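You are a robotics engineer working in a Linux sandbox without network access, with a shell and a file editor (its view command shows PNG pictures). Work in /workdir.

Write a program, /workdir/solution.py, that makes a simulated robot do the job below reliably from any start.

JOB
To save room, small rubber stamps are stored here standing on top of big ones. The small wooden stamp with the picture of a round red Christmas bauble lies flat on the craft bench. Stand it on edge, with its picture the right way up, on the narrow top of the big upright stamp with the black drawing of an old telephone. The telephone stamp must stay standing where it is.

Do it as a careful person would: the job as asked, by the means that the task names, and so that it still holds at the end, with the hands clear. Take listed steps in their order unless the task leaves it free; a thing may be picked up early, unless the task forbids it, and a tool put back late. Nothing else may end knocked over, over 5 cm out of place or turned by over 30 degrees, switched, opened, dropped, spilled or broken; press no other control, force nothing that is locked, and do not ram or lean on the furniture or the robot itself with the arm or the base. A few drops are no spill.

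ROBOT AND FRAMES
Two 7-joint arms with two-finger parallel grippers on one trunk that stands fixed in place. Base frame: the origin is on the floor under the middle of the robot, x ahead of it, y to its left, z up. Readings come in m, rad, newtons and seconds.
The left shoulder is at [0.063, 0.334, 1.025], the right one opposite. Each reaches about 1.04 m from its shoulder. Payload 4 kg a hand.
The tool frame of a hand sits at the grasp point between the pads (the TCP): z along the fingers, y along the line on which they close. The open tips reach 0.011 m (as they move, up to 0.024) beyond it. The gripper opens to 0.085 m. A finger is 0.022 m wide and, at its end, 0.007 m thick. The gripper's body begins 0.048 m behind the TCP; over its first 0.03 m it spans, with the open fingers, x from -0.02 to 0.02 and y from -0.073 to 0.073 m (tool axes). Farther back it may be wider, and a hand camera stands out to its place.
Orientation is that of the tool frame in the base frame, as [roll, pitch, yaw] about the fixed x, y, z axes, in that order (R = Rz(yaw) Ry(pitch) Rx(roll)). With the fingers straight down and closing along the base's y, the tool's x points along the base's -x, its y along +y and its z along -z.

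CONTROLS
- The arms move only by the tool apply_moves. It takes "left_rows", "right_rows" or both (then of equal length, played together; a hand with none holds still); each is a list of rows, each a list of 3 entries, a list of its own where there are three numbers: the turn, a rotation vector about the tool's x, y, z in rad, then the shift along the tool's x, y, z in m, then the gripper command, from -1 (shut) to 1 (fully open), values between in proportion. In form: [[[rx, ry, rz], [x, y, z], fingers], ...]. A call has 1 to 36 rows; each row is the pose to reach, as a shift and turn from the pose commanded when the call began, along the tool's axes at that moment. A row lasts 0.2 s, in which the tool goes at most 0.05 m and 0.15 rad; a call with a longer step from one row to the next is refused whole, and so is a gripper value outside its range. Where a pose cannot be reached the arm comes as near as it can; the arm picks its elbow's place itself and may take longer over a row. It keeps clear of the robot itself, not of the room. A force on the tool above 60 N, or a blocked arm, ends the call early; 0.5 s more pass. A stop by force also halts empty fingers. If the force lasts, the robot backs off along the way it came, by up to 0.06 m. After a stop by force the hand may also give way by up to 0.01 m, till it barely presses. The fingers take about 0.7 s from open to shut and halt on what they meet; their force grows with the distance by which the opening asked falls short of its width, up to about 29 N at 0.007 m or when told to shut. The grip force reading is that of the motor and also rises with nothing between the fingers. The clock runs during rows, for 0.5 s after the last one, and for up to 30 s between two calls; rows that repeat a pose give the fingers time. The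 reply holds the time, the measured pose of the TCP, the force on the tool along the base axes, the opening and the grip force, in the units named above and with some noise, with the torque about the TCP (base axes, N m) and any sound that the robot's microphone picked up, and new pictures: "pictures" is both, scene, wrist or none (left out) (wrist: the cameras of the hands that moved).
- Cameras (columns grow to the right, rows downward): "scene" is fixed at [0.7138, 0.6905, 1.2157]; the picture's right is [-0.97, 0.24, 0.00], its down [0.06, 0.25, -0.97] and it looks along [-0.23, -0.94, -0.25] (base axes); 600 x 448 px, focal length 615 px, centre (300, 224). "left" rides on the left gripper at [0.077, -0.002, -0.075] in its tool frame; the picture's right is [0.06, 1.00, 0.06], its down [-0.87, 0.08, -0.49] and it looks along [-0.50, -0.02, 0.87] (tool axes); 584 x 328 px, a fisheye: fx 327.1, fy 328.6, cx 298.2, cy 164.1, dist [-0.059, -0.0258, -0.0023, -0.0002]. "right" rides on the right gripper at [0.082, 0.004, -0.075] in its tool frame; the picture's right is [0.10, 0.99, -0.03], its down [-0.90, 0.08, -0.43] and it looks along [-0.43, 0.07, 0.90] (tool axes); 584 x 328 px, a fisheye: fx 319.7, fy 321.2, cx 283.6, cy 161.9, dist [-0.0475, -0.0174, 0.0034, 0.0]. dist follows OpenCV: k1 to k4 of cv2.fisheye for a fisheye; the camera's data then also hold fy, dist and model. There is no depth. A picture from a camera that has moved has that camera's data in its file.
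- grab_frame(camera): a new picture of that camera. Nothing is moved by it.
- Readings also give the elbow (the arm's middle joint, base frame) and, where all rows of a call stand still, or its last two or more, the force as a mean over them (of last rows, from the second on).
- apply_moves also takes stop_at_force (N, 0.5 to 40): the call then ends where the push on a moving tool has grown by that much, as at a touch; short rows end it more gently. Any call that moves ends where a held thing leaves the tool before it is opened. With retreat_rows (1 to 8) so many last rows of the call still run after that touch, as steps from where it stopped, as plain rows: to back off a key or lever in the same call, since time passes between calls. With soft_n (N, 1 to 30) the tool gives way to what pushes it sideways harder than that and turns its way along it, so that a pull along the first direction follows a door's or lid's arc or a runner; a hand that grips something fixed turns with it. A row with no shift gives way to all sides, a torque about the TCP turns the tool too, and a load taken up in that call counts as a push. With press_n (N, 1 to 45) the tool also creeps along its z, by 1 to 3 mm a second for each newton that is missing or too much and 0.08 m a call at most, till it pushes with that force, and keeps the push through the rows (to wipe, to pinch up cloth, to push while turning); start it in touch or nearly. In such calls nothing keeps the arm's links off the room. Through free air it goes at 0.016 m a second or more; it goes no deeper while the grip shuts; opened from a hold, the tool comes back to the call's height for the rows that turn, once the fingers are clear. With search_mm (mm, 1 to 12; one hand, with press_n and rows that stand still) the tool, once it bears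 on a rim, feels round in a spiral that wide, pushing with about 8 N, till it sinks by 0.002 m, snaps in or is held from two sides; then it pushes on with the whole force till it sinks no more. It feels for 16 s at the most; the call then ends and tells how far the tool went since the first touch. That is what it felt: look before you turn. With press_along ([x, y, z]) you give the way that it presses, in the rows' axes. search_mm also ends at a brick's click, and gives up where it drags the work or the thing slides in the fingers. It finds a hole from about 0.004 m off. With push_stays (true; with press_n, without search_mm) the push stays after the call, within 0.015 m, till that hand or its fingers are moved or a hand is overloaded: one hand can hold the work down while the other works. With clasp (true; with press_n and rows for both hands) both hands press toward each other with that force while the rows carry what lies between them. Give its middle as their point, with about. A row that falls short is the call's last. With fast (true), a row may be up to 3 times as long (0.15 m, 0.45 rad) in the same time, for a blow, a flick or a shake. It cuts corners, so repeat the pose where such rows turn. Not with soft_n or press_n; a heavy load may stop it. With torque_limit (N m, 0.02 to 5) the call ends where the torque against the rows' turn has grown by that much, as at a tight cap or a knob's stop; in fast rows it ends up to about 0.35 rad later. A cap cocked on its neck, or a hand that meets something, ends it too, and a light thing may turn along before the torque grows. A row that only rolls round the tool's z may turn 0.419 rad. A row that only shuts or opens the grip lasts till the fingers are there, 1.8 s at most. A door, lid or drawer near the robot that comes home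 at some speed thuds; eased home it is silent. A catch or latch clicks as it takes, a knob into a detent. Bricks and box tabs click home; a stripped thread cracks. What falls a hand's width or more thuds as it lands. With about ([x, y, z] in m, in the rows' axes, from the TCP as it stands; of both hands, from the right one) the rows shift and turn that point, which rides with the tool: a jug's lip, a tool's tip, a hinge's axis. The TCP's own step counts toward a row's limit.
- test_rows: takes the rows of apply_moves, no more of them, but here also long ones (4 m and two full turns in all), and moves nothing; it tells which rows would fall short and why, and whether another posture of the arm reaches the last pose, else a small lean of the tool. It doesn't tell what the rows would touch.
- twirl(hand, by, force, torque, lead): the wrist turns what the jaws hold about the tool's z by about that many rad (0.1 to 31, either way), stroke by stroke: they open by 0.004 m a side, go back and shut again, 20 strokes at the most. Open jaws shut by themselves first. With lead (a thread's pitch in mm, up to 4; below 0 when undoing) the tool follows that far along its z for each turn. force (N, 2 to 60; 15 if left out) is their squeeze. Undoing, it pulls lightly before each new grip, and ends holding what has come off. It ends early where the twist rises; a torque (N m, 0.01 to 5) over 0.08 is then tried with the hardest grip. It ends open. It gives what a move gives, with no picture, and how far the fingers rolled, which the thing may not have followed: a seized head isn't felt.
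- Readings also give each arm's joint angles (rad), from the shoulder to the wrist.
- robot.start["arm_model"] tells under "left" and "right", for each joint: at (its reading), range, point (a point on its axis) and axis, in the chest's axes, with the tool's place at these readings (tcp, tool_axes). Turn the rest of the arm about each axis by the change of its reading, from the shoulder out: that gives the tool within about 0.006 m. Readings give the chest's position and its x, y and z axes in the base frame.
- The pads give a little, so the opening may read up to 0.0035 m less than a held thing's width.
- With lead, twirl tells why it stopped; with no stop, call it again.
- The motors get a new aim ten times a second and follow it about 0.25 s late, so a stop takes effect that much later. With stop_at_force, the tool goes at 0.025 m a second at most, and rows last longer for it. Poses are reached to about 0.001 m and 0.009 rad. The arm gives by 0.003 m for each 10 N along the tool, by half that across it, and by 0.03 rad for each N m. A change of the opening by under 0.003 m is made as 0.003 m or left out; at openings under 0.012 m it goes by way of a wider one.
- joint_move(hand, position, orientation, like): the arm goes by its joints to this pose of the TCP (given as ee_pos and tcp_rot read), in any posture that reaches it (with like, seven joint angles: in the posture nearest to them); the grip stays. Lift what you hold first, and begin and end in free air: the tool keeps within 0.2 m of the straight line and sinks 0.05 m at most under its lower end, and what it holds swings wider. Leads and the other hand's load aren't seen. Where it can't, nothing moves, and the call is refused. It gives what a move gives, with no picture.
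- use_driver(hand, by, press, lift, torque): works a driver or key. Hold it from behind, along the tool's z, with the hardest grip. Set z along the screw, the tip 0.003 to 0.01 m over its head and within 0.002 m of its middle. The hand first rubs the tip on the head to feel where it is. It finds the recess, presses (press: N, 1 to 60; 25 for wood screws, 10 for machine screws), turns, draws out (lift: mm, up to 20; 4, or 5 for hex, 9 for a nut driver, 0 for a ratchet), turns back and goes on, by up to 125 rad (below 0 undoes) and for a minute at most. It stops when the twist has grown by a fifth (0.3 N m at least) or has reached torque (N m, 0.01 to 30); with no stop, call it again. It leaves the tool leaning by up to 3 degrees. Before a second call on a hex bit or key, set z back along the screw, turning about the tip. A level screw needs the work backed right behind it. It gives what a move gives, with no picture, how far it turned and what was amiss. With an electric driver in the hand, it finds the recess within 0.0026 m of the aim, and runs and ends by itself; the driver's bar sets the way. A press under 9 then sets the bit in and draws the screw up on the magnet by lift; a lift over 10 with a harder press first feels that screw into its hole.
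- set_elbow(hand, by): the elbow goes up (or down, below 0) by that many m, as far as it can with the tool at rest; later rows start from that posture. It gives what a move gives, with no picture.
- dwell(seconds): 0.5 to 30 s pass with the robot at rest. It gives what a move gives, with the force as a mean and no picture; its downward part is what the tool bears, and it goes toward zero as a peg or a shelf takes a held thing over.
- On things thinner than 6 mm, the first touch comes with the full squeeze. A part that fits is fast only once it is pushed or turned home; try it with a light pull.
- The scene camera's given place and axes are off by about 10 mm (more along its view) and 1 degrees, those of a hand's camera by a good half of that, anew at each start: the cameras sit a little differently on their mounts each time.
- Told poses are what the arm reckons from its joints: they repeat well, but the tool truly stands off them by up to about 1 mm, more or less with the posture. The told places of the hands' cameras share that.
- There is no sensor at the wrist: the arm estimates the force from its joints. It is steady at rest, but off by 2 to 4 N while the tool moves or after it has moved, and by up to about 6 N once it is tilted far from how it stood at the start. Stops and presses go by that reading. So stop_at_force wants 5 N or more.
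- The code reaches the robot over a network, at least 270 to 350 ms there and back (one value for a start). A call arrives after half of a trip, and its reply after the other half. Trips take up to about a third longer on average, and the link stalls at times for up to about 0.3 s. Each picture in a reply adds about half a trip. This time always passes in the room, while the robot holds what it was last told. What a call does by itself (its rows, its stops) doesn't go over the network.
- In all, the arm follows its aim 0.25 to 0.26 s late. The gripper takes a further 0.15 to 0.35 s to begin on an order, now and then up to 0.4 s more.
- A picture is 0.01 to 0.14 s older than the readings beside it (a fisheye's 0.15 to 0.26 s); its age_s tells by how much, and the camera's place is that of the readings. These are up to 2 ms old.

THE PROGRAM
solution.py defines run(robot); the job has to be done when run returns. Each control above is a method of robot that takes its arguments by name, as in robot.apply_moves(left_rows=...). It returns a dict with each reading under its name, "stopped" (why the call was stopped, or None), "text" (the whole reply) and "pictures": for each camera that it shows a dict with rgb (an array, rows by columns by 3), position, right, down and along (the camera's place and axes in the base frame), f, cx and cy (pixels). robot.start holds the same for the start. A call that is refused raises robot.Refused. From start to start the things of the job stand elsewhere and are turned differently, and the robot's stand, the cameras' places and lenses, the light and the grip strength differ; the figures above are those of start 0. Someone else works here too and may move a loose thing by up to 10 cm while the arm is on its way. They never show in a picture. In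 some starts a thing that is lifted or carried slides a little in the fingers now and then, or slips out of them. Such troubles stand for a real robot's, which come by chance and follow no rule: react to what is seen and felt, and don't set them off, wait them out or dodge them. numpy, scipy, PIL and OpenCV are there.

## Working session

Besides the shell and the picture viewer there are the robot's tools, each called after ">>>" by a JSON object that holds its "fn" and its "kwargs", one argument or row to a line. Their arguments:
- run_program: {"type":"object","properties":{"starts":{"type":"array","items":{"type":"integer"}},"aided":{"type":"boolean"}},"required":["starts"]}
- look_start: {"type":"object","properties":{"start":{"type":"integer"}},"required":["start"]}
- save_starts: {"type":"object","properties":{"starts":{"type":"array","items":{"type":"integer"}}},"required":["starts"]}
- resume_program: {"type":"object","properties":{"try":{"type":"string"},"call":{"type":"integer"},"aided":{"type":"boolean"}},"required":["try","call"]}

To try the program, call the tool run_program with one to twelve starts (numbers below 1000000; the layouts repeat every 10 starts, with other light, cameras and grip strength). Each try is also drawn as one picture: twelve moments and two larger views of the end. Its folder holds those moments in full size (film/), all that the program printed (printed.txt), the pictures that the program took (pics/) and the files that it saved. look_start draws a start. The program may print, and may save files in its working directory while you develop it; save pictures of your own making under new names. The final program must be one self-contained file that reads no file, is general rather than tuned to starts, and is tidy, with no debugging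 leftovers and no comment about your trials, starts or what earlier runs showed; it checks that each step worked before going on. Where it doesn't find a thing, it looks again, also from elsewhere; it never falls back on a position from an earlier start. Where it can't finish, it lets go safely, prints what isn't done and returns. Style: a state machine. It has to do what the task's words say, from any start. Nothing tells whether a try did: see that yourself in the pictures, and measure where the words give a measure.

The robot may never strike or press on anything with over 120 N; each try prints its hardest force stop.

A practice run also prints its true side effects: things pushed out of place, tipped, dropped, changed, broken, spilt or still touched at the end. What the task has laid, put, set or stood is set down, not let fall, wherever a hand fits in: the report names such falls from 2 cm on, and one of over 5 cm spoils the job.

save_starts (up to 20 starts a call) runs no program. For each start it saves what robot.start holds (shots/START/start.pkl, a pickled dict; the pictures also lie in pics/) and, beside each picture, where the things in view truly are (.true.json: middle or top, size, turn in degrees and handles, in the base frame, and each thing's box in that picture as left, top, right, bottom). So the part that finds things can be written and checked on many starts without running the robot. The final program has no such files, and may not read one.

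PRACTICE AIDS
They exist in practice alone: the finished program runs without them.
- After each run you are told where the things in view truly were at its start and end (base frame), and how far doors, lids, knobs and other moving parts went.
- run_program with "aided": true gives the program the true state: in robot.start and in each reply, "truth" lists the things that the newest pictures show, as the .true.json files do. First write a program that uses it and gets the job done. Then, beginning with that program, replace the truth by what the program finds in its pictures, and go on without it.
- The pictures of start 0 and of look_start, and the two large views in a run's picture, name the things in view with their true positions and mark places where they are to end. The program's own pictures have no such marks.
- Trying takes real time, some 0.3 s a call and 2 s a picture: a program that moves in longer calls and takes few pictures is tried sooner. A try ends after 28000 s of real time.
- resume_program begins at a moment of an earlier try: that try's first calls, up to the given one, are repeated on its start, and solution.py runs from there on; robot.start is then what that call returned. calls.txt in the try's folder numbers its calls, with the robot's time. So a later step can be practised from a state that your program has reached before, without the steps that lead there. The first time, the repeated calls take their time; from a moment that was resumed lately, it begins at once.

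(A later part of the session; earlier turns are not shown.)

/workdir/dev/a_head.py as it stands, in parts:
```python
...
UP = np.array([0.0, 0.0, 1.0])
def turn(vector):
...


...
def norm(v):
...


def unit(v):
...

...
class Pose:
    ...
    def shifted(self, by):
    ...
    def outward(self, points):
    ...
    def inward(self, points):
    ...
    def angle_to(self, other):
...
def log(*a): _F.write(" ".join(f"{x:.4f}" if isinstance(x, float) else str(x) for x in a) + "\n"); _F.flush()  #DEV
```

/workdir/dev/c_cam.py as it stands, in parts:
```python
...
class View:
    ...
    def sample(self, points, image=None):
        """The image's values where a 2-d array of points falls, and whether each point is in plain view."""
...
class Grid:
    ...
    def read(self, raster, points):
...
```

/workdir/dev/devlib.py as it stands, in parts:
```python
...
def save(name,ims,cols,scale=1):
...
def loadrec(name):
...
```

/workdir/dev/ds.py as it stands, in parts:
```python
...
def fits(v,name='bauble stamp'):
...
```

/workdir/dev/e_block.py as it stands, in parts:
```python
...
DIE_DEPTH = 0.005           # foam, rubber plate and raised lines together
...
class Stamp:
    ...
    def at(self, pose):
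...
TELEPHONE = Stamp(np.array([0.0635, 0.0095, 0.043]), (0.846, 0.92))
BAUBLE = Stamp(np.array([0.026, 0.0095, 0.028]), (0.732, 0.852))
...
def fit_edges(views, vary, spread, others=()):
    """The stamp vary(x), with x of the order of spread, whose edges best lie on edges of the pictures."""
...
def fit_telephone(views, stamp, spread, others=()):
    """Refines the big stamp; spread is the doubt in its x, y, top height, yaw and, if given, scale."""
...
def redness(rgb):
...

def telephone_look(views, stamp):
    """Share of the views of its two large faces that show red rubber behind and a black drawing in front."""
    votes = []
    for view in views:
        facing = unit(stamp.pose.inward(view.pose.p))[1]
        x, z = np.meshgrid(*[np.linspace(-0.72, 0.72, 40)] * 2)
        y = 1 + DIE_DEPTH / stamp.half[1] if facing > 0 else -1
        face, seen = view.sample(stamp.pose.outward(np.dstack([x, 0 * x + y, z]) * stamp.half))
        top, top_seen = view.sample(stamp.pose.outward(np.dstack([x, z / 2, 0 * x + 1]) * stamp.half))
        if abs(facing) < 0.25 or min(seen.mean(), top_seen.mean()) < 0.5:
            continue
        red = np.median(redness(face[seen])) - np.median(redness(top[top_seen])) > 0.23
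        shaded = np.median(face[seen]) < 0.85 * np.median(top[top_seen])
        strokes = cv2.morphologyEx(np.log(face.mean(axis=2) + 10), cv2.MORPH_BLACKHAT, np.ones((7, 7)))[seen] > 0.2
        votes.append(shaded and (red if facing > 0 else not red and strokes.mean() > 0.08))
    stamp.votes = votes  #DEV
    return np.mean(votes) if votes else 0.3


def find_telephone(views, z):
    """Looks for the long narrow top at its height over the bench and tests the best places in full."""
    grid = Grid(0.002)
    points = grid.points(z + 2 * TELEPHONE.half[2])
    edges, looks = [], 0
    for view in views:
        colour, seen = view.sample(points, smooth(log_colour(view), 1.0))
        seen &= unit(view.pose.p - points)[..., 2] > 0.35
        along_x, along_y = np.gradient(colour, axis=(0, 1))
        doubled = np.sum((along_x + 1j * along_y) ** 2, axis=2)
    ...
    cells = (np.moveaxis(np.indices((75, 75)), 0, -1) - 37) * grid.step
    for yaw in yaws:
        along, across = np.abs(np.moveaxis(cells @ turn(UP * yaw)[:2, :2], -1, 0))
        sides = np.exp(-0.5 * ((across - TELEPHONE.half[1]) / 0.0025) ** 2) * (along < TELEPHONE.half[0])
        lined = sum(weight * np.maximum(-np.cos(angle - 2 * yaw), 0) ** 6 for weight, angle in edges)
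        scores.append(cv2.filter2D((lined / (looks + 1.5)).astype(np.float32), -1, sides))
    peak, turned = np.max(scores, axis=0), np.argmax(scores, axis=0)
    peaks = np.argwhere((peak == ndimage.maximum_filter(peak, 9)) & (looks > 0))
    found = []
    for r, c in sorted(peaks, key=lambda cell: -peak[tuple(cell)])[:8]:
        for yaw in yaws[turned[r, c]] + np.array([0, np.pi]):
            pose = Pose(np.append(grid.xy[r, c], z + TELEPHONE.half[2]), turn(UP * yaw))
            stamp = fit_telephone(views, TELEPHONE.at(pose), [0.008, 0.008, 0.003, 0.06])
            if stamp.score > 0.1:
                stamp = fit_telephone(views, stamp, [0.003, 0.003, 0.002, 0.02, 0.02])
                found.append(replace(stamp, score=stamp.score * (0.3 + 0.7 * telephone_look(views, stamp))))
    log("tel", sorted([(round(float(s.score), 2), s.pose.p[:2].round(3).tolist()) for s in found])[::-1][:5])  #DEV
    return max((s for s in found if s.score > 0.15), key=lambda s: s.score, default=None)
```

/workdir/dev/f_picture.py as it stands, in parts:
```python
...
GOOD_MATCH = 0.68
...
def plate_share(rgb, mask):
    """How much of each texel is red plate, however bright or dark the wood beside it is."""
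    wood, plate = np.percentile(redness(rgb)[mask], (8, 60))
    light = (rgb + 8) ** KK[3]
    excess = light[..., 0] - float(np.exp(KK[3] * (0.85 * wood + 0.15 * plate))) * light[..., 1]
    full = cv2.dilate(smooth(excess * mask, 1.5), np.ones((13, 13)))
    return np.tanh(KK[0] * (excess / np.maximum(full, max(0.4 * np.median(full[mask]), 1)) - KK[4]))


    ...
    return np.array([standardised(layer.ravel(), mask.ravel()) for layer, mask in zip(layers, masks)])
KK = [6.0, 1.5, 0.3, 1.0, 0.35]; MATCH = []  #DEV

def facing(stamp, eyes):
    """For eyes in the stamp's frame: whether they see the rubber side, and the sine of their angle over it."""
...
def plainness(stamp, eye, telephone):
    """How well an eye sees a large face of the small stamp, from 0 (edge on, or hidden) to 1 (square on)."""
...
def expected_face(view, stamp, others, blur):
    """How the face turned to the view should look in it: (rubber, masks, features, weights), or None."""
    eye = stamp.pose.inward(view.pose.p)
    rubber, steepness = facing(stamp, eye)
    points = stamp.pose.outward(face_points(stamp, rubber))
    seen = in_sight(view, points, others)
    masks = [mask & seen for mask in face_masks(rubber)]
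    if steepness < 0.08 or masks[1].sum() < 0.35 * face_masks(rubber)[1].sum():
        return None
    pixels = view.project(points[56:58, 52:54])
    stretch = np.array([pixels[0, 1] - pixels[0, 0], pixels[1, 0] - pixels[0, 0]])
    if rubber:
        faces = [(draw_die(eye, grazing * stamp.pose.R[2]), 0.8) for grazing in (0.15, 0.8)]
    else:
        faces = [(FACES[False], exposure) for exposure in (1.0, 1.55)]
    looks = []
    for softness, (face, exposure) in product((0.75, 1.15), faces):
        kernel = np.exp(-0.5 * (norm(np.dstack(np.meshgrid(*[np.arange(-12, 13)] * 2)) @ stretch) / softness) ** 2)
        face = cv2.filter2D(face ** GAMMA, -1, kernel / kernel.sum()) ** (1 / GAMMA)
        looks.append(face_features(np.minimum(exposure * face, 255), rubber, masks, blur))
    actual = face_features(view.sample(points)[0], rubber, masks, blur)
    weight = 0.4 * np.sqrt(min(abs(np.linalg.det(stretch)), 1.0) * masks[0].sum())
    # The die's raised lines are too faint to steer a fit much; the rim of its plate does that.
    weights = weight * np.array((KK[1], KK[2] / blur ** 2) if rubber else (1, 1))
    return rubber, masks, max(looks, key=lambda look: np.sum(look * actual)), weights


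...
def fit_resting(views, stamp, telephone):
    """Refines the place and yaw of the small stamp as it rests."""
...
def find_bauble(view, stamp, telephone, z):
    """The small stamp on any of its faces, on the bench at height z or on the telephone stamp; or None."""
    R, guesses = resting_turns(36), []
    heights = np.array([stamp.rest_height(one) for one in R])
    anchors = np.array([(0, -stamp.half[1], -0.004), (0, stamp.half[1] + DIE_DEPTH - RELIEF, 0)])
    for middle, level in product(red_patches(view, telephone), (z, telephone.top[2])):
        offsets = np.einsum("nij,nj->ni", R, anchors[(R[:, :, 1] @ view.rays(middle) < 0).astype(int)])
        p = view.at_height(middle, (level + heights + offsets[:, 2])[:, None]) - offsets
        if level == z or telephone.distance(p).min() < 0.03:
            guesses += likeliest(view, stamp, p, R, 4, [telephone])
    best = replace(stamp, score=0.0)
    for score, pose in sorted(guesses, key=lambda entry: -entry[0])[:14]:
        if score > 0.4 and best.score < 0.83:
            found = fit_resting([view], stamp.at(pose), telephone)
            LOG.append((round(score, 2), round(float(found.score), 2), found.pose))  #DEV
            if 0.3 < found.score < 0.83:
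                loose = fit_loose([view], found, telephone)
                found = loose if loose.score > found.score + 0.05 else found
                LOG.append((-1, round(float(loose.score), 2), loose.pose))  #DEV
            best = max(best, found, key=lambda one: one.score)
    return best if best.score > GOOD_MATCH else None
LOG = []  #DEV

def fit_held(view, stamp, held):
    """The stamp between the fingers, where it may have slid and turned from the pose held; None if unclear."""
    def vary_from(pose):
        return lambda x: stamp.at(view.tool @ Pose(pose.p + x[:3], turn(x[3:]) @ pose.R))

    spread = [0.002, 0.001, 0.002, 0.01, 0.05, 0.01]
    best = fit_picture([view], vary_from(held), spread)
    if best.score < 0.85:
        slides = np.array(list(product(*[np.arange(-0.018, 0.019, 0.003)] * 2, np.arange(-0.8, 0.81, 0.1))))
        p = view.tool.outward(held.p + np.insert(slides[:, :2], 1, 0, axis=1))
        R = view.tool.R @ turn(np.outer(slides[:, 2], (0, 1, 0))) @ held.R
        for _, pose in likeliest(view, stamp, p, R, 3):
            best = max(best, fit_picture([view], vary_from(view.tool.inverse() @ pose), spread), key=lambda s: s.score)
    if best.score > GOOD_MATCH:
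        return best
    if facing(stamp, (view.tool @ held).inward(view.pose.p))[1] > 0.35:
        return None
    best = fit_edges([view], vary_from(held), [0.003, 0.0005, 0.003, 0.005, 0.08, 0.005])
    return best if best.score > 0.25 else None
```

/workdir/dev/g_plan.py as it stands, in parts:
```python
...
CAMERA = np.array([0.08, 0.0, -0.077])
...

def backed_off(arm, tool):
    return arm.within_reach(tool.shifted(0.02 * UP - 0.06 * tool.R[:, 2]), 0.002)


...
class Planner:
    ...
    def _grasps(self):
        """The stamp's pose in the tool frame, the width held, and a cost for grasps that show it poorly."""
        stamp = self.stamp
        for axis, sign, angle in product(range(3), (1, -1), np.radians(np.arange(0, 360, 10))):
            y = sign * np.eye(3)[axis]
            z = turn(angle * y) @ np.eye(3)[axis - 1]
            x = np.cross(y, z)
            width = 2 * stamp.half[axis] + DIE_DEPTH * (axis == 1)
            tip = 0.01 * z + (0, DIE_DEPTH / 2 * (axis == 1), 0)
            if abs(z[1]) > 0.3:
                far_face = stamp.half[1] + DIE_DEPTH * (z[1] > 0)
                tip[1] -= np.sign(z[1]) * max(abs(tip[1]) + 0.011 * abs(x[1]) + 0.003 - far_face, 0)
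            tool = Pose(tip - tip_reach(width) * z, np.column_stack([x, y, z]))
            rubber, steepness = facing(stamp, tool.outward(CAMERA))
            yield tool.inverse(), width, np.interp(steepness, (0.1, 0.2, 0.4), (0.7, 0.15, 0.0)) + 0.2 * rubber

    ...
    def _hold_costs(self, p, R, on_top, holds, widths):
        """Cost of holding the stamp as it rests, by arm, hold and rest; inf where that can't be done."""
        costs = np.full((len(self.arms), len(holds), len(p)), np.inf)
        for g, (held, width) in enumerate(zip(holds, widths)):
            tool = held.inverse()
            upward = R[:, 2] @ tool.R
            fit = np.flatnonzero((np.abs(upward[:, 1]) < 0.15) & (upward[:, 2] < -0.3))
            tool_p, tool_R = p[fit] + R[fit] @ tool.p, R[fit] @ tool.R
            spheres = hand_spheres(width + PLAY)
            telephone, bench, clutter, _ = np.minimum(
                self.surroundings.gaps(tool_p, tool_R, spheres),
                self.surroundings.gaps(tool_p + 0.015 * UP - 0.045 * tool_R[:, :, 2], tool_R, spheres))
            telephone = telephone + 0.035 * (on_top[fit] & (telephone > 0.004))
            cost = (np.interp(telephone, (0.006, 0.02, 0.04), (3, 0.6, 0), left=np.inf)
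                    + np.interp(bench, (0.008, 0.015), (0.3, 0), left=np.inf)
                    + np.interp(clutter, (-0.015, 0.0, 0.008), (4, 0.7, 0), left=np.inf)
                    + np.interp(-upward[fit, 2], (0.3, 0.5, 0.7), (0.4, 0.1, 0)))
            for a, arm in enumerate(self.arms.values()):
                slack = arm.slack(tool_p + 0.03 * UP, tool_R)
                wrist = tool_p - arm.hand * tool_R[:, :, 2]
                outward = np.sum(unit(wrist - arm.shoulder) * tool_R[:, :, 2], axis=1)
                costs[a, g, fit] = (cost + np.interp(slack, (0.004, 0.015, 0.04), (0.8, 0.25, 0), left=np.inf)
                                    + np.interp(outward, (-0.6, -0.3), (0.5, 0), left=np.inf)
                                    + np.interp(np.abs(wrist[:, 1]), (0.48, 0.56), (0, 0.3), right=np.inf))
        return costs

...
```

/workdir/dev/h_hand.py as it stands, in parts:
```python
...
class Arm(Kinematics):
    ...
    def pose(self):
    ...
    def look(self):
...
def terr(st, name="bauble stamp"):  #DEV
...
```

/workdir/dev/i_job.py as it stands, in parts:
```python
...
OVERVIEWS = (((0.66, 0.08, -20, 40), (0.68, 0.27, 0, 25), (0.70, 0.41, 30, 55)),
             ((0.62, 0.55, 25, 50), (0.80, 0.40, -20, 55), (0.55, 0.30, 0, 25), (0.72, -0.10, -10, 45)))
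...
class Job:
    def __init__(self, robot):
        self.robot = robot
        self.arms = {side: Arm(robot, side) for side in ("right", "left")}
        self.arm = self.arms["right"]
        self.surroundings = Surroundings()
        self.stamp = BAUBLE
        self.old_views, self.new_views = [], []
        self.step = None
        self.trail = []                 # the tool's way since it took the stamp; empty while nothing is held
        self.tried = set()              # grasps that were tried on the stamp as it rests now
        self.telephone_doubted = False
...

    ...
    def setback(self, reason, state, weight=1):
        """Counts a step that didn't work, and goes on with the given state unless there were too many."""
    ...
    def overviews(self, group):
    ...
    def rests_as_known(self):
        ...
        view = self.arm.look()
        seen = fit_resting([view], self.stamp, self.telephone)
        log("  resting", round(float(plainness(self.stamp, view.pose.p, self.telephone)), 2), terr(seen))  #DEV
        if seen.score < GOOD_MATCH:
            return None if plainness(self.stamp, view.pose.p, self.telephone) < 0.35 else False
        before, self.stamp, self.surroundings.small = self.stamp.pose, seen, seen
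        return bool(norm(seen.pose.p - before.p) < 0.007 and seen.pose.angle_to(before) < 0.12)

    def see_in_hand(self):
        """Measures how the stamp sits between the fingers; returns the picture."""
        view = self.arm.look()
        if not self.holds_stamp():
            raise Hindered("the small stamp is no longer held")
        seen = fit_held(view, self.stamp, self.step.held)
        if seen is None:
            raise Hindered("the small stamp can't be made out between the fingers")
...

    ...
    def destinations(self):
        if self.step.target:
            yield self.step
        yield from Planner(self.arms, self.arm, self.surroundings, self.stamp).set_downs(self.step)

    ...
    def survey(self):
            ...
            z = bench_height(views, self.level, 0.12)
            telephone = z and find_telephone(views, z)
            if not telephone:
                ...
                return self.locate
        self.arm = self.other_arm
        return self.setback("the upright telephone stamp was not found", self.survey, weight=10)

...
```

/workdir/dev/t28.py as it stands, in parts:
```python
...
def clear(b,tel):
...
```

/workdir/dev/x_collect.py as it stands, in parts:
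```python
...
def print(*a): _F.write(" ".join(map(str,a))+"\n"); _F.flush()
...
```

```bash
cd /workdir/dev; python3 - <<'E'
import re
def sub(f,a,b):
    s=open(f).read(); assert s.count(a)==1,(f,a,s.count(a)); open(f,'w').write(s.replace(a,b))
# f_picture: inline constants, drop the edge fallback
sub('f_picture.py','''    light = (rgb + 8) ** KK[3]
    excess = light[..., 0] - float(np.exp(KK[3] * (0.85 * wood + 0.15 * plate))) * light[..., 1]
''','''    excess = rgb[..., 0] + 8 - float(np.exp(0.85 * wood + 0.15 * plate)) * (rgb[..., 1] + 8)
''')
sub('f_picture.py','np.tanh(KK[0] * (excess / np.maximum(full, max(0.4 * np.median(full[mask]), 1)) - KK[4]))','np.tanh(6 * (excess / np.maximum(full, max(0.4 * np.median(full[mask]), 1)) - 0.35))')
sub('f_picture.py','KK = [6.0, 1.5, 0.3, 1.0, 0.35]; MATCH = []  #DEV','MATCH = []  #DEV')
sub('f_picture.py','(KK[1], KK[2] / blur ** 2)','(1.5, 0.3 / blur ** 2)')
sub('f_picture.py','''    if best.score > GOOD_MATCH:
        return best
    if facing(stamp, (view.tool @ held).inward(view.pose.p))[1] > 0.35:
        return None
    best = fit_edges([view], vary_from(held), [0.003, 0.0005, 0.003, 0.005, 0.08, 0.005])
    return best if best.score > 0.25 else None
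''','''    return best if best.score > GOOD_MATCH else None
''')
# planner
sub('g_plan.py','''def backed_off(arm, tool):''','''def shows_face(held):
    """Whether the hand's camera has a fair view of a large face of the small stamp when it is held so."""
    return facing(BAUBLE, held.inward(CAMERA))[1] > 0.3


def backed_off(arm, tool):''')
sub('g_plan.py','np.interp(steepness, (0.1, 0.2, 0.4), (0.7, 0.15, 0.0))','np.interp(steepness, (0.3, 0.35, 0.55), (1.0, 0.2, 0.0))')
sub('g_plan.py','''            fit = np.flatnonzero((np.abs(upward[:, 1]) < 0.15) & (upward[:, 2] < -0.3))''','''            fit = np.flatnonzero((np.abs(upward[:, 1]) < 0.15) & (upward[:, 2] < -0.3) & (shows_face(held) | ~on_top))''')
# job
sub('i_job.py','''        seen = fit_resting([view], self.stamp, self.telephone)
        log("  resting", round(float(plainness(self.stamp, view.pose.p, self.telephone)), 2), terr(seen))  #DEV
        if seen.score < GOOD_MATCH:
            return None if plainness(self.stamp, view.pose.p, self.telephone) < 0.35 else False
''','''        if plainness(self.stamp, view.pose.p, self.telephone) < 0.35:
            log("  resting unseen")  #DEV
            return None
        seen = fit_resting([view], self.stamp, self.telephone)
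        log("  resting", round(float(plainness(self.stamp, view.pose.p, self.telephone)), 2), terr(seen))  #DEV
        if seen.score < GOOD_MATCH:
            return False
''')
sub('i_job.py','''        """Measures how the stamp sits between the fingers; returns the picture."""
        view = self.arm.look()
''','''        """Measures how the stamp sits between the fingers, unless only its edge shows; returns the picture."""
        view, held = self.arm.look(), self.step.held
''')
sub('i_job.py','''        seen = fit_held(view, self.stamp, self.step.held)
''','''        seen = fit_held(view, self.stamp, held) if shows_face(held) else self.stamp.at(view.tool @ held)
''')
sub('i_job.py','''        if self.step.target:
            yield self.step
''','''        if self.step.target and (shows_face(self.step.held) or not self.step.final):
            yield self.step
''')
E
sed -i 's/KK\[[^]]*\] *=[^;]*;\?//' t24.py; cat t24.py t26.py ds.py; grep -h "resting" ../runs/009_*/dev.txt ../runs/010_*/dev.txt | awk '{print $2}' | sort -n | head -20 | tr '\n' ' '; ls ../runs | grep start39;  grep -n "^tel\|STATE survey\|SETBACK\|^   \[" ../runs/009_start39/dev.txt | cut -c1-170
```

```text
from ds import *
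C,H=pickle.load(open('cases.pkl','rb'))
rng=np.random.default_rng(0)
for kk in eval(sys.argv[1]):
     E=[]
    for v,st,tel in C[::2]:
        s0=st.at(on_level(st.pose,rng.normal(size=4)*[.0015,.0015,.001,.05]))
        f=fit_resting([v],s0,tel); d=(f.pose.p-st.pose.p)*1e3; E.append([d@np.cross(UP,st.pose.R[:,1]),d@st.pose.R[:,1],d[2],np.degrees(rotvec(f.pose.R@st.pose.R.T))[2],*MATCH])
    e=np.array(E); print(kk,e.mean(0).round(2),e.std(0).round(2),e.min(0).round(2),e.max(0).round(2))
    for v,st,t in H[:16]+H[16:28:2]:
        held=v.tool.inverse()@st.pose; vf=lambda held: lambda x: st.at(v.tool@Pose(held.p+x[:3],turn(x[3:])@held.R)); sp=[0.002, 0.001, 0.002, 0.01, 0.05, 0.01]
        f=fit_picture([v],vf(held),sp); f=fit_picture([v],vf(v.tool.inverse()@f.pose),sp)
        print('  ',v.name,v.state,np.round(MATCH,2),f'{(st.pose.inward(f.pose.p)*1e3).round(1)} {np.degrees(rotvec(f.pose.R@st.pose.R.T))@v.tool.R[:,1]:.1f}')
from ds import *
for n in RUNS[int(sys.argv[1])::2]:
    D=resting(n); res=[]; t0=time.time(); D=D[:32:2]
    for v,st,tel in D:
        z=tel.pose.p[2]-tel.half[2]; pl=plainness(st,v.pose.p,tel); r=facing(st,st.pose.inward(v.pose.p))[0]; vis=v.sample(st.pose.outward(face_points(st,r)))[1].mean()
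        LOG.clear(); f=find_bauble(v,BAUBLE,tel,z)
        wrong=[e for e in LOG if norm(e[2].p-st.pose.p)>.015 or e[2].angle_to(st.pose)>.4]; w=max(wrong,key=lambda e:e[1],default=(0,0,st.pose))
        if f or (pl>.3 and vis>.7) or w[1]>.6: print(v.name,'RP'[1-r],f'pl {pl:.2f} vis {vis:.1f} d {norm(v.pose.p-st.pose.p):.2f}', f and f'{f.score:.2f} err {norm(f.pose.p-st.pose.p)*1e3:.0f} {np.degrees(f.pose.angle_to(st.pose)):.0f}', f'| wrong {w[1]} {norm(w[2].p-st.pose.p)*1e3:.0f} {np.degrees(w[2].angle_to(st.pose)):.0f}')
    print('time',(time.time()-t0)/len(D))
from devlib import *
from f_picture import *
def fits(v,name='bauble stamp'):
    return [replace(BAUBLE if name[0]=='b' else TELEPHONE,half=f[3],pose=Pose(f[1],f[2])) for f in v.rec.get('fits',[]) if f[0]==name]
def snap(R):
    axis=R[:,np.abs(R[2]).argmax()]; l=np.cross(axis*np.sign(axis[2]),UP); return turn(l)@R
def resting(name):
    """(view, true stamp, telephone) for views in which the stamp rests as it was set down"""
    s,V=loadrec(name); out=[]; R=None; tel={}; T=None
    for i,v in enumerate(V):
        for f in fits(v,'telephone stamp'):
            if v.state=='survey': tel.setdefault(v.side,f)
    for i,v in enumerate(V):
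        v.name=f'{name[-2:]}:{i}'
        t=v.T.get('bauble stamp')
        if v.state in('lift','aim'): R=None
        if v.state=='lower' and fits(v): R=snap(fits(v)[-1].pose.R); T=None; continue
        if R is not None and t:
            T=T or t
            if t['tilt']!=T['tilt'] or abs(t['yaw']-T['yaw'])>3: R=None; continue
            Rr=R
            if abs(R[2,0])<.5:
                d=(np.radians(t['yaw'])-np.arctan2(R[1,0],R[0,0])+np.pi/2)%np.pi-np.pi/2; Rr=turn(UP*d)@R
            out.append((v,BAUBLE.at(Pose(np.array(t['centre'])-Rr[:,1]*.0025,Rr)),tel.get(v.side) or list(tel.values())[0]))
    return out
RUNS=[f'011_start{k}' for k in (20,21,22,23,24,25,26,27,28,39)]
if __name__=='__main__':
    ims=[]
    for n in RUNS:
        D=resting(n); c=[]
        for v,st,tel in D:
            r,sp=facing(st,st.pose.inward(v.pose.p)); e=expected_face(v,st,[tel],1.0)
            if r and e and e[1][0].mean()>.6: c.append((e[3],v,st,sp))
        print(n,len(D),len(c))
        for w,v,st,sp in sorted(c,key=lambda e:-e[0])[:12:3]:
            im=v.sample(st.pose.outward(face_points(st,True)))[0][::-1]; im=im*200/np.percentile(im[20:-20,20:-20],99)
            im=cv2.resize(im,None,fx=2,fy=2,interpolation=cv2.INTER_CUBIC); cv2.putText(im,f'{v.name} {sp:.2f}',(2,12),0,.45,(0,255,0)); ims.append(im)
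    save('o.png',ims,8)
0.2400 0.4000 0.5400 0.7600 0.7800 0.7800 0.7800 0.8200 0.8200 0.8300 0.8400 0.8400 0.8400 0.8500 0.8500 0.8500 0.8500 0.8500 0.8500 0.8500 009_start39
011_start39
1:STATE survey right cpu 0.6
15:tel [(0.3, [0.797, 0.02]), (0.29, [0.797, 0.021]), (0.23, [0.797, 0.02]), (0.19, [0.795, 0.019]), (0.07, [1.09, 0.203])]
26:   [5] tel [0.7959 0.0229 0.8937] yaw 34.4 tilt 0.0 w 125.2 score 0.55 0.5000 [-1.9307 -1.5171  5.0999 -3.8428  5.1109  4.568 ]
40:tel [(0.41, [0.797, 0.021]), (0.41, [0.797, 0.021]), (0.12, [0.797, 0.021]), (0.06, [1.028, -0.004]), (0.05, [0.787, 0.043])]
51:   [12] tel [0.7959 0.0228 0.8933] yaw 34.4 tilt 0.0 w 125.4 score 0.53 0.7500 [-1.8579 -1.4007  5.0172 -3.7088  5.2277  3.5202]
102:STATE survey left cpu 58.3
115:tel [(0.52, [0.798, 0.017]), (0.52, [0.798, 0.016]), (0.16, [0.632, 0.365]), (0.16, [0.63, 0.331]), (0.15, [0.629, 0.318])]
126:   [27] tel [0.798  0.0203 0.8932] yaw 34.0 tilt 0.0 w 126.4 score 0.52 1.0000 [ -0.9841   1.6748  -9.3538  13.6619 -13.9969  -1.0192]
158:SETBACK stopped in row 11 (left hand): the held thing left the tool; the commanded pose is now the measured one [ 0.7209 -0.1091  0.955 ]
163:STATE survey left cpu 75.0
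175:tel [(0.52, [0.798, 0.017]), (0.52, [0.798, 0.017]), (0.15, [0.635, 0.41]), (0.12, [0.798, 0.017]), (0.12, [0.634, 0.405])]
187:   [38] tel [0.7984 0.0201 0.8923] yaw 33.8 tilt 0.0 w 126.5 score 0.52 1.0000 [ -0.7562   1.8757  -8.6882  13.4701 -13.9538   0.5643]
199:STATE survey right cpu 93.7
212:tel [(0.18, [0.797, 0.02]), (0.18, [0.797, 0.02]), (0.13, [0.797, 0.02]), (0.13, [0.797, 0.02]), (0.09, [0.607, -0.003])]
223:   [46] tel [0.7959 0.023  0.8936] yaw 34.4 tilt 0.0 w 125.9 score 0.56 0.5000 [-1.9238 -1.4568  4.6406 -3.6748  5.0785  4.4705]
237:tel [(0.45, [0.797, 0.021]), (0.45, [0.797, 0.021]), (0.45, [0.797, 0.021]), (0.12, [0.797, 0.021]), (0.12, [0.797, 0.021])]
248:   [53] tel [0.7961 0.0229 0.8939] yaw 34.4 tilt 0.0 w 125.6 score 0.54 0.8000 [-1.8527 -1.5296  4.6155 -3.5527  5.3911  3.7452]
299:STATE survey left cpu 152.4
312:tel [(0.52, [0.797, 0.017]), (0.51, [0.797, 0.017]), (0.17, [0.632, 0.396]), (0.12, [0.796, 0.018]), (0.12, [0.796, 0.018])]
323:   [68] tel [0.7977 0.0202 0.8931] yaw 34.0 tilt 0.0 w 126.7 score 0.50 1.0000 [ -0.8277   1.974   -9.3894  13.8865 -14.0335  -1.6531]
355:SETBACK stopped in row 8 (left hand): the held thing left the tool; the commanded pose is now the measured one [ 0.7099 -0.1293  0.9436]
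436:SETBACK the small stamp can't be made out between the fingers [0.7891 0.0318 0.9978]
442:SETBACK the small stamp can't be made out between the fingers [0.7893 0.032  1.0176]
448:SETBACK the small stamp can't be made out between the fingers [0.7894 0.0322 1.0307]
459:STATE survey left cpu 189.3
471:tel [(0.53, [0.797, 0.017]), (0.52, [0.797, 0.017]), (0.17, [0.633, 0.387]), (0.13, [0.797, 0.017]), (0.12, [0.797, 0.017])]
482:   [95] tel [0.7979 0.0205 0.8936] yaw 34.0 tilt 0.0 w 126.5 score 0.53 1.0000 [ -0.9744   1.8363  -9.6597  13.6869 -14.3008  -1.3133]
509:SETBACK stopped in row 4 (left hand): the held thing left the tool; the commanded pose is now the measured one [0.7468 0.1881 0.9188]
549:SETBACK the small stamp can't be made out between the fingers [0.7893 0.0323 0.9966]
555:SETBACK the small stamp can't be made out between the fingers [0.7892 0.0322 1.0164]
561:SETBACK the small stamp can't be made out between the fingers [0.7894 0.0323 1.0292]
570:STATE survey left cpu 218.7
581:tel [(0.53, [0.798, 0.017]), (0.52, [0.798, 0.017]), (0.15, [0.635, 0.414]), (0.13, [0.634, 0.41]), (0.12, [0.798, 0.017])]
593:   [114] tel [0.7986 0.0204 0.892 ] yaw 34.1 tilt 0.0 w 126.6 score 0.52 1.0000 [ -1.1341   1.5543  -9.2494  13.1832 -14.0383  -0.3834]
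627:SETBACK the small stamp can't be made out between the fingers [0.7915 0.0299 0.9964]
633:SETBACK the small stamp can't be made out between the fingers [0.7905 0.03   1.016 ]
639:SETBACK the small stamp can't be made out between the fingers [0.7905 0.0299 1.0294]
650:STATE survey left cpu 240.0
662:tel [(0.53, [0.797, 0.017]), (0.53, [0.797, 0.017]), (0.13, [0.796, 0.017]), (0.13, [0.626, 0.268]), (0.12, [0.796, 0.017])]
673:   [128] tel [0.7981 0.0204 0.8933] yaw 34.1 tilt 0.0 w 126.3 score 0.53 1.0000 [ -0.9857   1.719   -9.4823  13.6021 -14.1146  -1.451 ]
708:SETBACK the small stamp can't be made out between the fingers [0.7897 0.0327 0.9941]
714:SETBACK the small stamp can't be made out between the fingers [0.7892 0.0322 1.0141]
720:SETBACK the small stamp can't be made out between the fingers [0.7892 0.0327 1.027 ]
731:STATE survey left cpu 264.5
743:tel [(0.53, [0.797, 0.017]), (0.53, [0.797, 0.017]), (0.15, [0.634, 0.413]), (0.13, [0.797, 0.017]), (0.12, [0.797, 0.017])]
754:   [142] tel [0.7981 0.0195 0.8925] yaw 34.0 tilt 0.0 w 126.9 score 0.50 1.0000 [ -0.8182   1.5958  -9.3336  14.1065 -13.3326   0.8611]
844:SETBACK the small stamp was not found [ 0.5384 -0.4709  1.204 ]
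845:STATE survey right cpu 306.6
858:tel [(0.12, [0.797, 0.02]), (0.12, [0.795, 0.023]), (0.11, [0.611, 0.005]), (0.09, [0.608, -0.01]), (0.06, [1.033, 0.021])]
872:tel [(0.13, [0.797, 0.021]), (0.09, [0.797, 0.021]), (0.08, [1.032, -0.167]), (0.06, [0.623, 0.263]), (0.06, [0.623, 0.253])]
873:SETBACK the upright telephone stamp was not found [0.5396 0.4706 1.2024]
```

```bash
cd /workdir/dev; cat > t29.py <<'E'
from ds import *
def meas(view,stamp):
    facing = unit(stamp.pose.inward(view.pose.p))[1]
    x, z = np.meshgrid(*[np.linspace(-0.72, 0.72, 40)] * 2)
    y = 1 + DIE_DEPTH / stamp.half[1] if facing > 0 else -1
    face, seen = view.sample(stamp.pose.outward(np.dstack([x, 0 * x + y, z]) * stamp.half))
    top, top_seen = view.sample(stamp.pose.outward(np.dstack([x, z / 2, 0 * x + 1]) * stamp.half))
    if abs(facing) < 0.25 or min(seen.mean(), top_seen.mean()) < 0.5: return
    strokes = cv2.morphologyEx(np.log(face.mean(axis=2) + 10), cv2.MORPH_BLACKHAT, np.ones((7, 7)))[seen] > 0.2
    return facing,np.median(redness(face[seen])) - np.median(redness(top[top_seen])),np.median(face[seen])/np.median(top[top_seen]),strokes.mean()
M=[];ims=[];S=[]
for f in sorted(glob.glob('../runs/00[5-9]_*/rec.pkl')+glob.glob('../runs/010_*/rec.pkl')):
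    n=f.split('/')[2]
    try: s,V=loadrec(n)
    except Exception as e: print(n,e); continue
    grp=[]
    for i,v in enumerate(V):
        if v.state!='survey' or (grp and grp[-1].side!=v.side): grp=[]
        if v.state!='survey': continue
        grp.append(v); v.name=f'{n}:{i}'
        for t in fits(v,'telephone stamp'):
            for u in grp:
                m=meas(u,t)
                if m:
                    M.append(m)
                    if telephone_look([u],t)==0: print(u.name,np.round(m,2)); ims.append(u.rgb)
            grp=[]
M=np.array(M)
for k in (1,-1): m=M[M[:,0]*k>0]; print(k,len(m)); print(np.percentile(m,[0,2,10,50,90,98,100],axis=0).round(2))
save('o.png',ims[:9],3,.7)
E
python3 t29.py
```

```text
006_start11:1 [-0.33  0.13  0.44  0.07]
006_start19:0 [0.25 0.1  0.44 0.03]
006_start19:5 [-0.3   0.36  0.33  0.03]
008_start23:1 [-0.3   0.13  0.54  0.06]
009_start39:0 [-0.25  0.19  0.46  0.06]
009_start39:41 [-0.26  0.16  0.46  0.08]
009_start40:0 [-0.53  0.16  0.44  0.06]
010_start43:1 [-0.28  0.08  0.53  0.07]
010_start51:1 [-0.34  0.15  0.44  0.08]
010_start53:1 [-0.29  0.1   0.46  0.03]
1 117
[[0.25 0.1  0.2  0.  ]
 [0.28 0.36 0.23 0.  ]
 [0.36 0.4  0.26 0.01]
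 [0.46 0.47 0.29 0.04]
 [0.64 0.54 0.34 0.08]
 [0.72 0.59 0.38 0.1 ]
 [0.72 0.61 0.44 0.1 ]]
-1 118
[[-0.75  0.07  0.33  0.03]
 [-0.69  0.07  0.39  0.06]
 [-0.62  0.08  0.42  0.09]
 [-0.44  0.12  0.46  0.25]
 [-0.3   0.17  0.55  0.33]
 [-0.26  0.2   0.56  0.36]
 [-0.25  0.36  0.57  0.38]]
```

View /workdir/o.png

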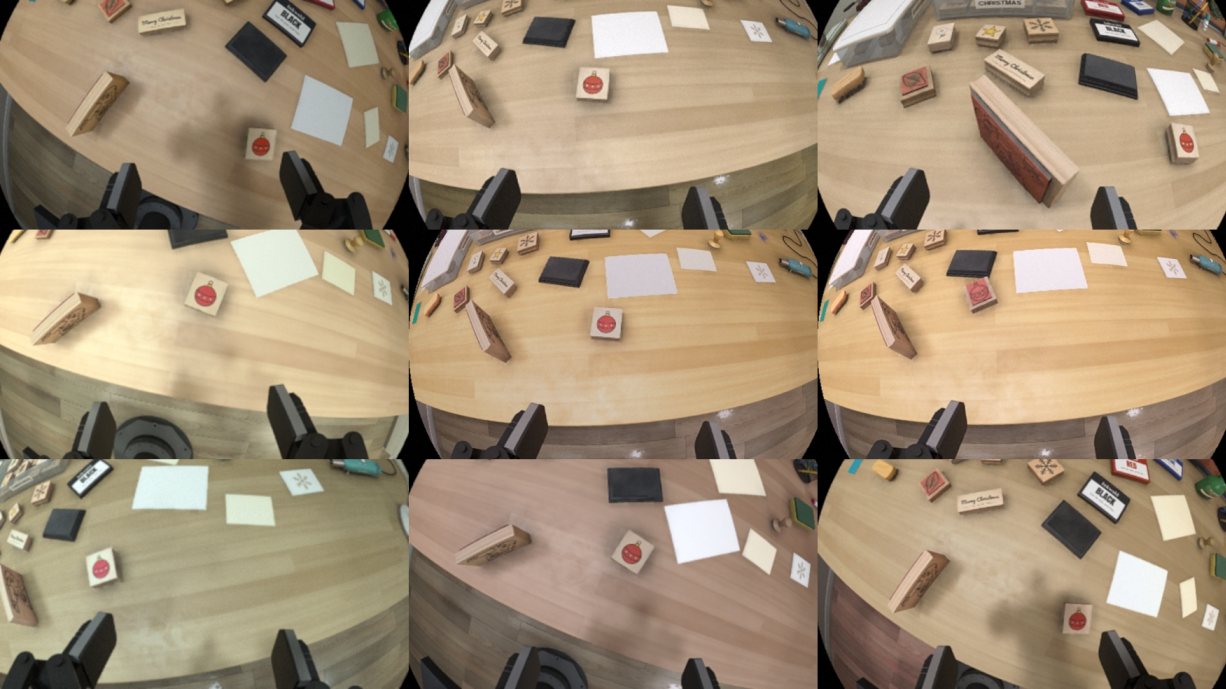

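```bash
cd /workdir/dev; python3 - <<'E'
def sub(f,a,b):
    s=open(f).read(); assert s.count(a)==1,(f,a,s.count(a)); open(f,'w').write(s.replace(a,b))
s=open('e_block.py').read()
i=s.index('def telephone_look');j=s.index('def find_telephone')
new='''def telephone_look(views, stamp):
    """How far the views of its two large faces agree on red rubber behind and a black drawing in front."""
    x, z = np.meshgrid(*[np.linspace(-0.72, 0.72, 40)] * 2)
    top_ends = stamp.pose.outward(np.dstack([0.9 * np.sign(x) - x / 2, z / 2, 0 * x + 1]) * stamp.half)
    votes, weights = [], []
    for view in views:
        eye = stamp.pose.inward(view.pose.p)
        y = 1 + DIE_DEPTH / stamp.half[1] if eye[1] > 0 else -1
        face, seen = view.sample(stamp.pose.outward(np.dstack([x, 0 * x + y, z]) * stamp.half))
        wood, wood_seen = view.sample(top_ends)
        if abs(unit(eye)[1]) < 0.25 or min(seen.mean(), wood_seen.mean()) < 0.5:
            continue
        red = np.median(redness(face[seen])) - np.percentile(redness(wood[wood_seen]), 30) > 0.28
        shaded = np.median(face[seen]) < 0.75 * np.percentile(wood[wood_seen].mean(axis=1), 70)
        strokes = cv2.morphologyEx(np.log(face.mean(axis=2) + 10), cv2.MORPH_BLACKHAT, np.ones((7, 7)))[seen] > 0.2
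        votes.append(shaded and (red if eye[1] > 0 else not red and strokes.mean() > 0.05))
        weights.append(seen.mean() * abs(eye[1]) / norm(eye) ** 3)
    stamp.votes = votes  #DEV
    return np.average(votes, weights=weights) if votes else 0.3


'''
open('e_block.py','w').write(s[:i]+new+s[j:])
E
cat > t30.py <<'E'
from ds import *
import e_block
L=[];e_block.log=lambda *a:L.append(a[1])
F=sorted(glob.glob('../runs/009_*/rec.pkl')+glob.glob('../runs/01[02]_*/rec.pkl'))[int(sys.argv[1])::2]
for f in F:
    n=f.split('/')[2]; s,V=loadrec(n); grp=[]; G=[]; tel={}; done=set()
    for i,v in enumerate(V):
        if v.state!='survey' or (grp and grp[-1].side!=v.side): grp=[]
        if v.state!='survey': continue
        grp.append(v)
        for t in fits(v,'telephone stamp'):
            tel[v.side]=t
            if v.side not in done: G.append((i,grp,t)); done.add(v.side)
            grp=[]
    if grp: G.append((-1,grp[:3],tel[grp[0].side]))
    ex=[v for v in V if v.state=='extra']
    if ex: G.append((-2,ex[-3:]+ex[:-3],tel[ex[0].side]))
    for i,g,t in G:
        z=t.pose.p[2]-t.half[2]; L.clear(); r=find_telephone(g[:3],z)
        wrong=max([sc for sc,p in L[0] if norm(p-t.pose.p[:2])>.02],default=0)
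        o=f'{n}:{i} '+(f'{r.score:.2f} d{norm(r.pose.p-t.pose.p)*1e3:.0f} a{np.degrees(r.pose.angle_to(t.pose)):.0f}' if r else 'NONE')+f' wrong {wrong}'
        if r:
            r=fit_telephone(g,r,[0.004, 0.004, 0.003, 0.03, 0.02]);r=fit_telephone(g,r,[0.001, 0.001, 0.001, 0.01, 0.01]); o+=f' | {r.score:.2f} look {telephone_look(g,r):.2f} d{norm(r.top-t.top)*1e3:.1f}'
        print(o,flush=True)
E
export OMP_NUM_THREADS=1; python3 t30.py 0 > a.txt 2>&1 & python3 t30.py 1 > b.txt 2>&1; wait; cat a.txt b.txt
```

```text
009_start31:5 0.57 d0 a0 wrong 0.07 | 0.55 look 1.00 d0.2
009_start33:5 0.51 d1 a0 wrong 0.08 | 0.52 look 1.00 d0.1
009_start35:5 0.54 d1 a0 wrong 0.27 | 0.54 look 1.00 d0.2
009_start37:5 0.26 d10 a1 wrong 0.1 | 0.39 look 1.00 d0.3
009_start37:20 0.49 d1 a0 wrong 0.1 | 0.45 look 1.00 d0.1
009_start39:5 0.30 d2 a0 wrong 0.07 | 0.53 look 1.00 d0.3
009_start39:27 0.54 d1 a0 wrong 0.15 | 0.52 look 1.00 d0.5
009_start39:-1 0.41 d1 a0 wrong 0.08 | 0.42 look 1.00 d1.6
009_start41:5 0.51 d0 a0 wrong 0.08 | 0.49 look 1.00 d0.1
010_start43:5 0.54 d1 a0 wrong 0.05 | 0.52 look 1.00 d0.2
010_start43:23 0.29 d2 a0 wrong 0.16 | 0.57 look 1.00 d0.1
010_start45:5 0.50 d2 a0 wrong 0.17 | 0.52 look 1.00 d0.2
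010_start47:5 0.26 d2 a0 wrong 0.1 | 0.47 look 1.00 d0.5
010_start47:20 0.49 d0 a0 wrong 0.16 | 0.43 look 1.00 d0.1
010_start49:5 0.30 d2 a0 wrong 0.07 | 0.55 look 1.00 d0.1
010_start49:20 0.47 d0 a0 wrong 0.14 | 0.46 look 1.00 d0.3
010_start51:5 0.54 d0 a0 wrong 0.05 | 0.57 look 1.00 d0.1
010_start53:5 0.43 d0 a0 wrong 0.14 | 0.52 look 0.91 d0.4
010_start53:19 0.27 d1 a0 wrong 0.09 | 0.53 look 1.00 d0.2
012_start20:5 0.53 d1 a0 wrong 0.07 | 0.52 look 1.00 d0.1
012_start20:52 0.46 d2 a0 wrong 0.04 | 0.44 look 1.00 d0.3
012_start20:-2 NONE wrong 0.04
012_start22:5 0.52 d2 a0 wrong 0.06 | 0.51 look 1.00 d0.2
012_start25:5 0.49 d1 a0 wrong 0.08 | 0.49 look 1.00 d0.2
012_start25:20 0.55 d0 a0 wrong 0.11 | 0.53 look 1.00 d0.3
012_start25:-2 NONE wrong 0.08
012_start28:5 0.28 d2 a0 wrong 0 | 0.52 look 1.00 d0.3
012_start28:-2 0.17 d1 a0 wrong 0 | 0.34 look 1.00 d0.5
009_start32:5 0.49 d1 a0 wrong 0.07 | 0.50 look 1.00 d0.1
009_start34:5 0.56 d1 a0 wrong 0.14 | 0.52 look 1.00 d0.3
009_start36:5 0.52 d1 a0 wrong 0.05 | 0.52 look 1.00 d0.3
009_start38:5 0.29 d1 a0 wrong 0 | 0.54 look 1.00 d0.1
009_start40:5 0.50 d3 a0 wrong 0.05 | 0.51 look 1.00 d0.3
009_start40:20 0.52 d1 a0 wrong 0.12 | 0.52 look 1.00 d0.1
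009_start42:5 0.52 d2 a0 wrong 0.05 | 0.51 look 1.00 d0.2
010_start44:5 0.57 d2 a0 wrong 0.18 | 0.50 look 1.00 d0.2
010_start46:5 0.26 d1 a0 wrong 0.1 | 0.52 look 1.00 d0.3
010_start46:36 NONE wrong 0.06
010_start48:5 0.29 d4 a0 wrong 0 | 0.52 look 1.00 d0.1
010_start50:5 0.56 d1 a0 wrong 0.05 | 0.55 look 1.00 d0.2
010_start50:20 0.54 d1 a0 wrong 0.05 | 0.53 look 1.00 d0.1
010_start52:5 0.49 d2 a0 wrong 0.08 | 0.47 look 1.00 d0.1
010_start54:5 0.56 d0 a0 wrong 0.08 | 0.52 look 1.00 d0.1
012_start21:5 0.51 d0 a0 wrong 0.07 | 0.51 look 1.00 d0.1
012_start21:-2 0.19 d376 a18 wrong 0.19 | 0.22 look 0.39 d377.9
012_start23:5 0.47 d2 a0 wrong 0.07 | 0.47 look 1.00 d0.4
012_start23:20 0.26 d6 a0 wrong 0.12 | 0.49 look 1.00 d0.3
012_start23:-2 NONE wrong 0.07
012_start26:5 0.54 d1 a0 wrong 0.11 | 0.51 look 1.00 d0.2
012_start26:-2 0.36 d1 a1 wrong 0.11 | 0.33 look 1.00 d1.3
```

```bash
cd /workdir/dev; python3 - <<'E'
def sub(f,a,b):
    s=open(f).read(); assert s.count(a)==1,(f,a,s.count(a)); open(f,'w').write(s.replace(a,b))
sub('e_block.py','''def find_telephone(views, z):
    """Looks for the long narrow top at its height over the bench and tests the best places in full."""''','''def find_telephone(views, z, last_seen):
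    """Looks for the long narrow top at its height over the bench; tests the best places and the last one in full."""''')
sub('e_block.py','''    found = []
    for r, c in sorted(peaks, key=lambda cell: -peak[tuple(cell)])[:8]:
        for yaw in yaws[turned[r, c]] + np.array([0, np.pi]):
            pose = Pose(np.append(grid.xy[r, c], z + TELEPHONE.half[2]), turn(UP * yaw))
            stamp = fit_telephone(views, TELEPHONE.at(pose), [0.008, 0.008, 0.003, 0.06])
            if stamp.score > 0.1:
                stamp = fit_telephone(views, stamp, [0.003, 0.003, 0.002, 0.02, 0.02])
                found.append(replace(stamp, score=stamp.score * (0.3 + 0.7 * telephone_look(views, stamp))))
''','''    guesses = [Pose(np.append(grid.xy[r, c], z + TELEPHONE.half[2]), turn(UP * (yaws[turned[r, c]] + reverse)))
               for r, c in sorted(peaks, key=lambda cell: -peak[tuple(cell)])[:8] for reverse in (0, np.pi)]
    found = []
    for pose in guesses + ([last_seen.pose] if last_seen else []):
        stamp = fit_telephone(views, TELEPHONE.at(pose), [0.008, 0.008, 0.003, 0.06])
        if stamp.score > 0.1:
            stamp = fit_telephone(views, stamp, [0.003, 0.003, 0.002, 0.02, 0.02])
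            found.append(replace(stamp, score=stamp.score * (0.3 + 0.7 * telephone_look(views, stamp))))
''')
sub('i_job.py','''        views = []
        for group in OVERVIEWS:
            views += self.overviews(group)''','''        views, last_seen = [], self.telephone
        for group in OVERVIEWS:
            views += self.overviews(group)''')
sub('i_job.py','find_telephone(views, z)','find_telephone(views, z, last_seen)')
sub('i_job.py','''        self.arm = self.other_arm
        return self.setback("the upright''','''        self.arm, self.surroundings.telephone = self.other_arm, last_seen
        return self.setback("the upright''')
sub('t30.py','find_telephone(g[:3],z)','find_telephone(g[:3],z,t.at(t.pose.shifted([.003,-.002,0])))')
sub('t30.py','for i,g,t in G:\n','for i,g,t in G:\n        if i>=0 and "46" not in n: continue\n')
E
export OMP_NUM_THREADS=1; python3 t30.py 0 > a.txt 2>&1 & python3 t30.py 1 > b.txt 2>&1; wait; cat a.txt b.txt
```

```text
009_start39:-1 0.41 d2 a0 wrong 0.08 | 0.42 look 1.00 d1.5
012_start20:-2 0.31 d1 a0 wrong 0.04 | 0.30 look 1.00 d0.6
012_start25:-2 0.40 d2 a0 wrong 0.08 | 0.37 look 1.00 d0.6
012_start28:-2 0.17 d2 a0 wrong 0 | 0.34 look 1.00 d0.6
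010_start46:5 0.27 d1 a0 wrong 0.1 | 0.52 look 1.00 d0.2
010_start46:36 0.25 d2 a0 wrong 0.06 | 0.53 look 1.00 d0.1
012_start21:-2 0.36 d1 a0 wrong 0.19 | 0.37 look 1.00 d0.2
012_start23:-2 0.39 d2 a0 wrong 0.07 | 0.35 look 1.00 d0.4
012_start26:-2 0.36 d1 a1 wrong 0.11 | 0.33 look 1.00 d1.3
```

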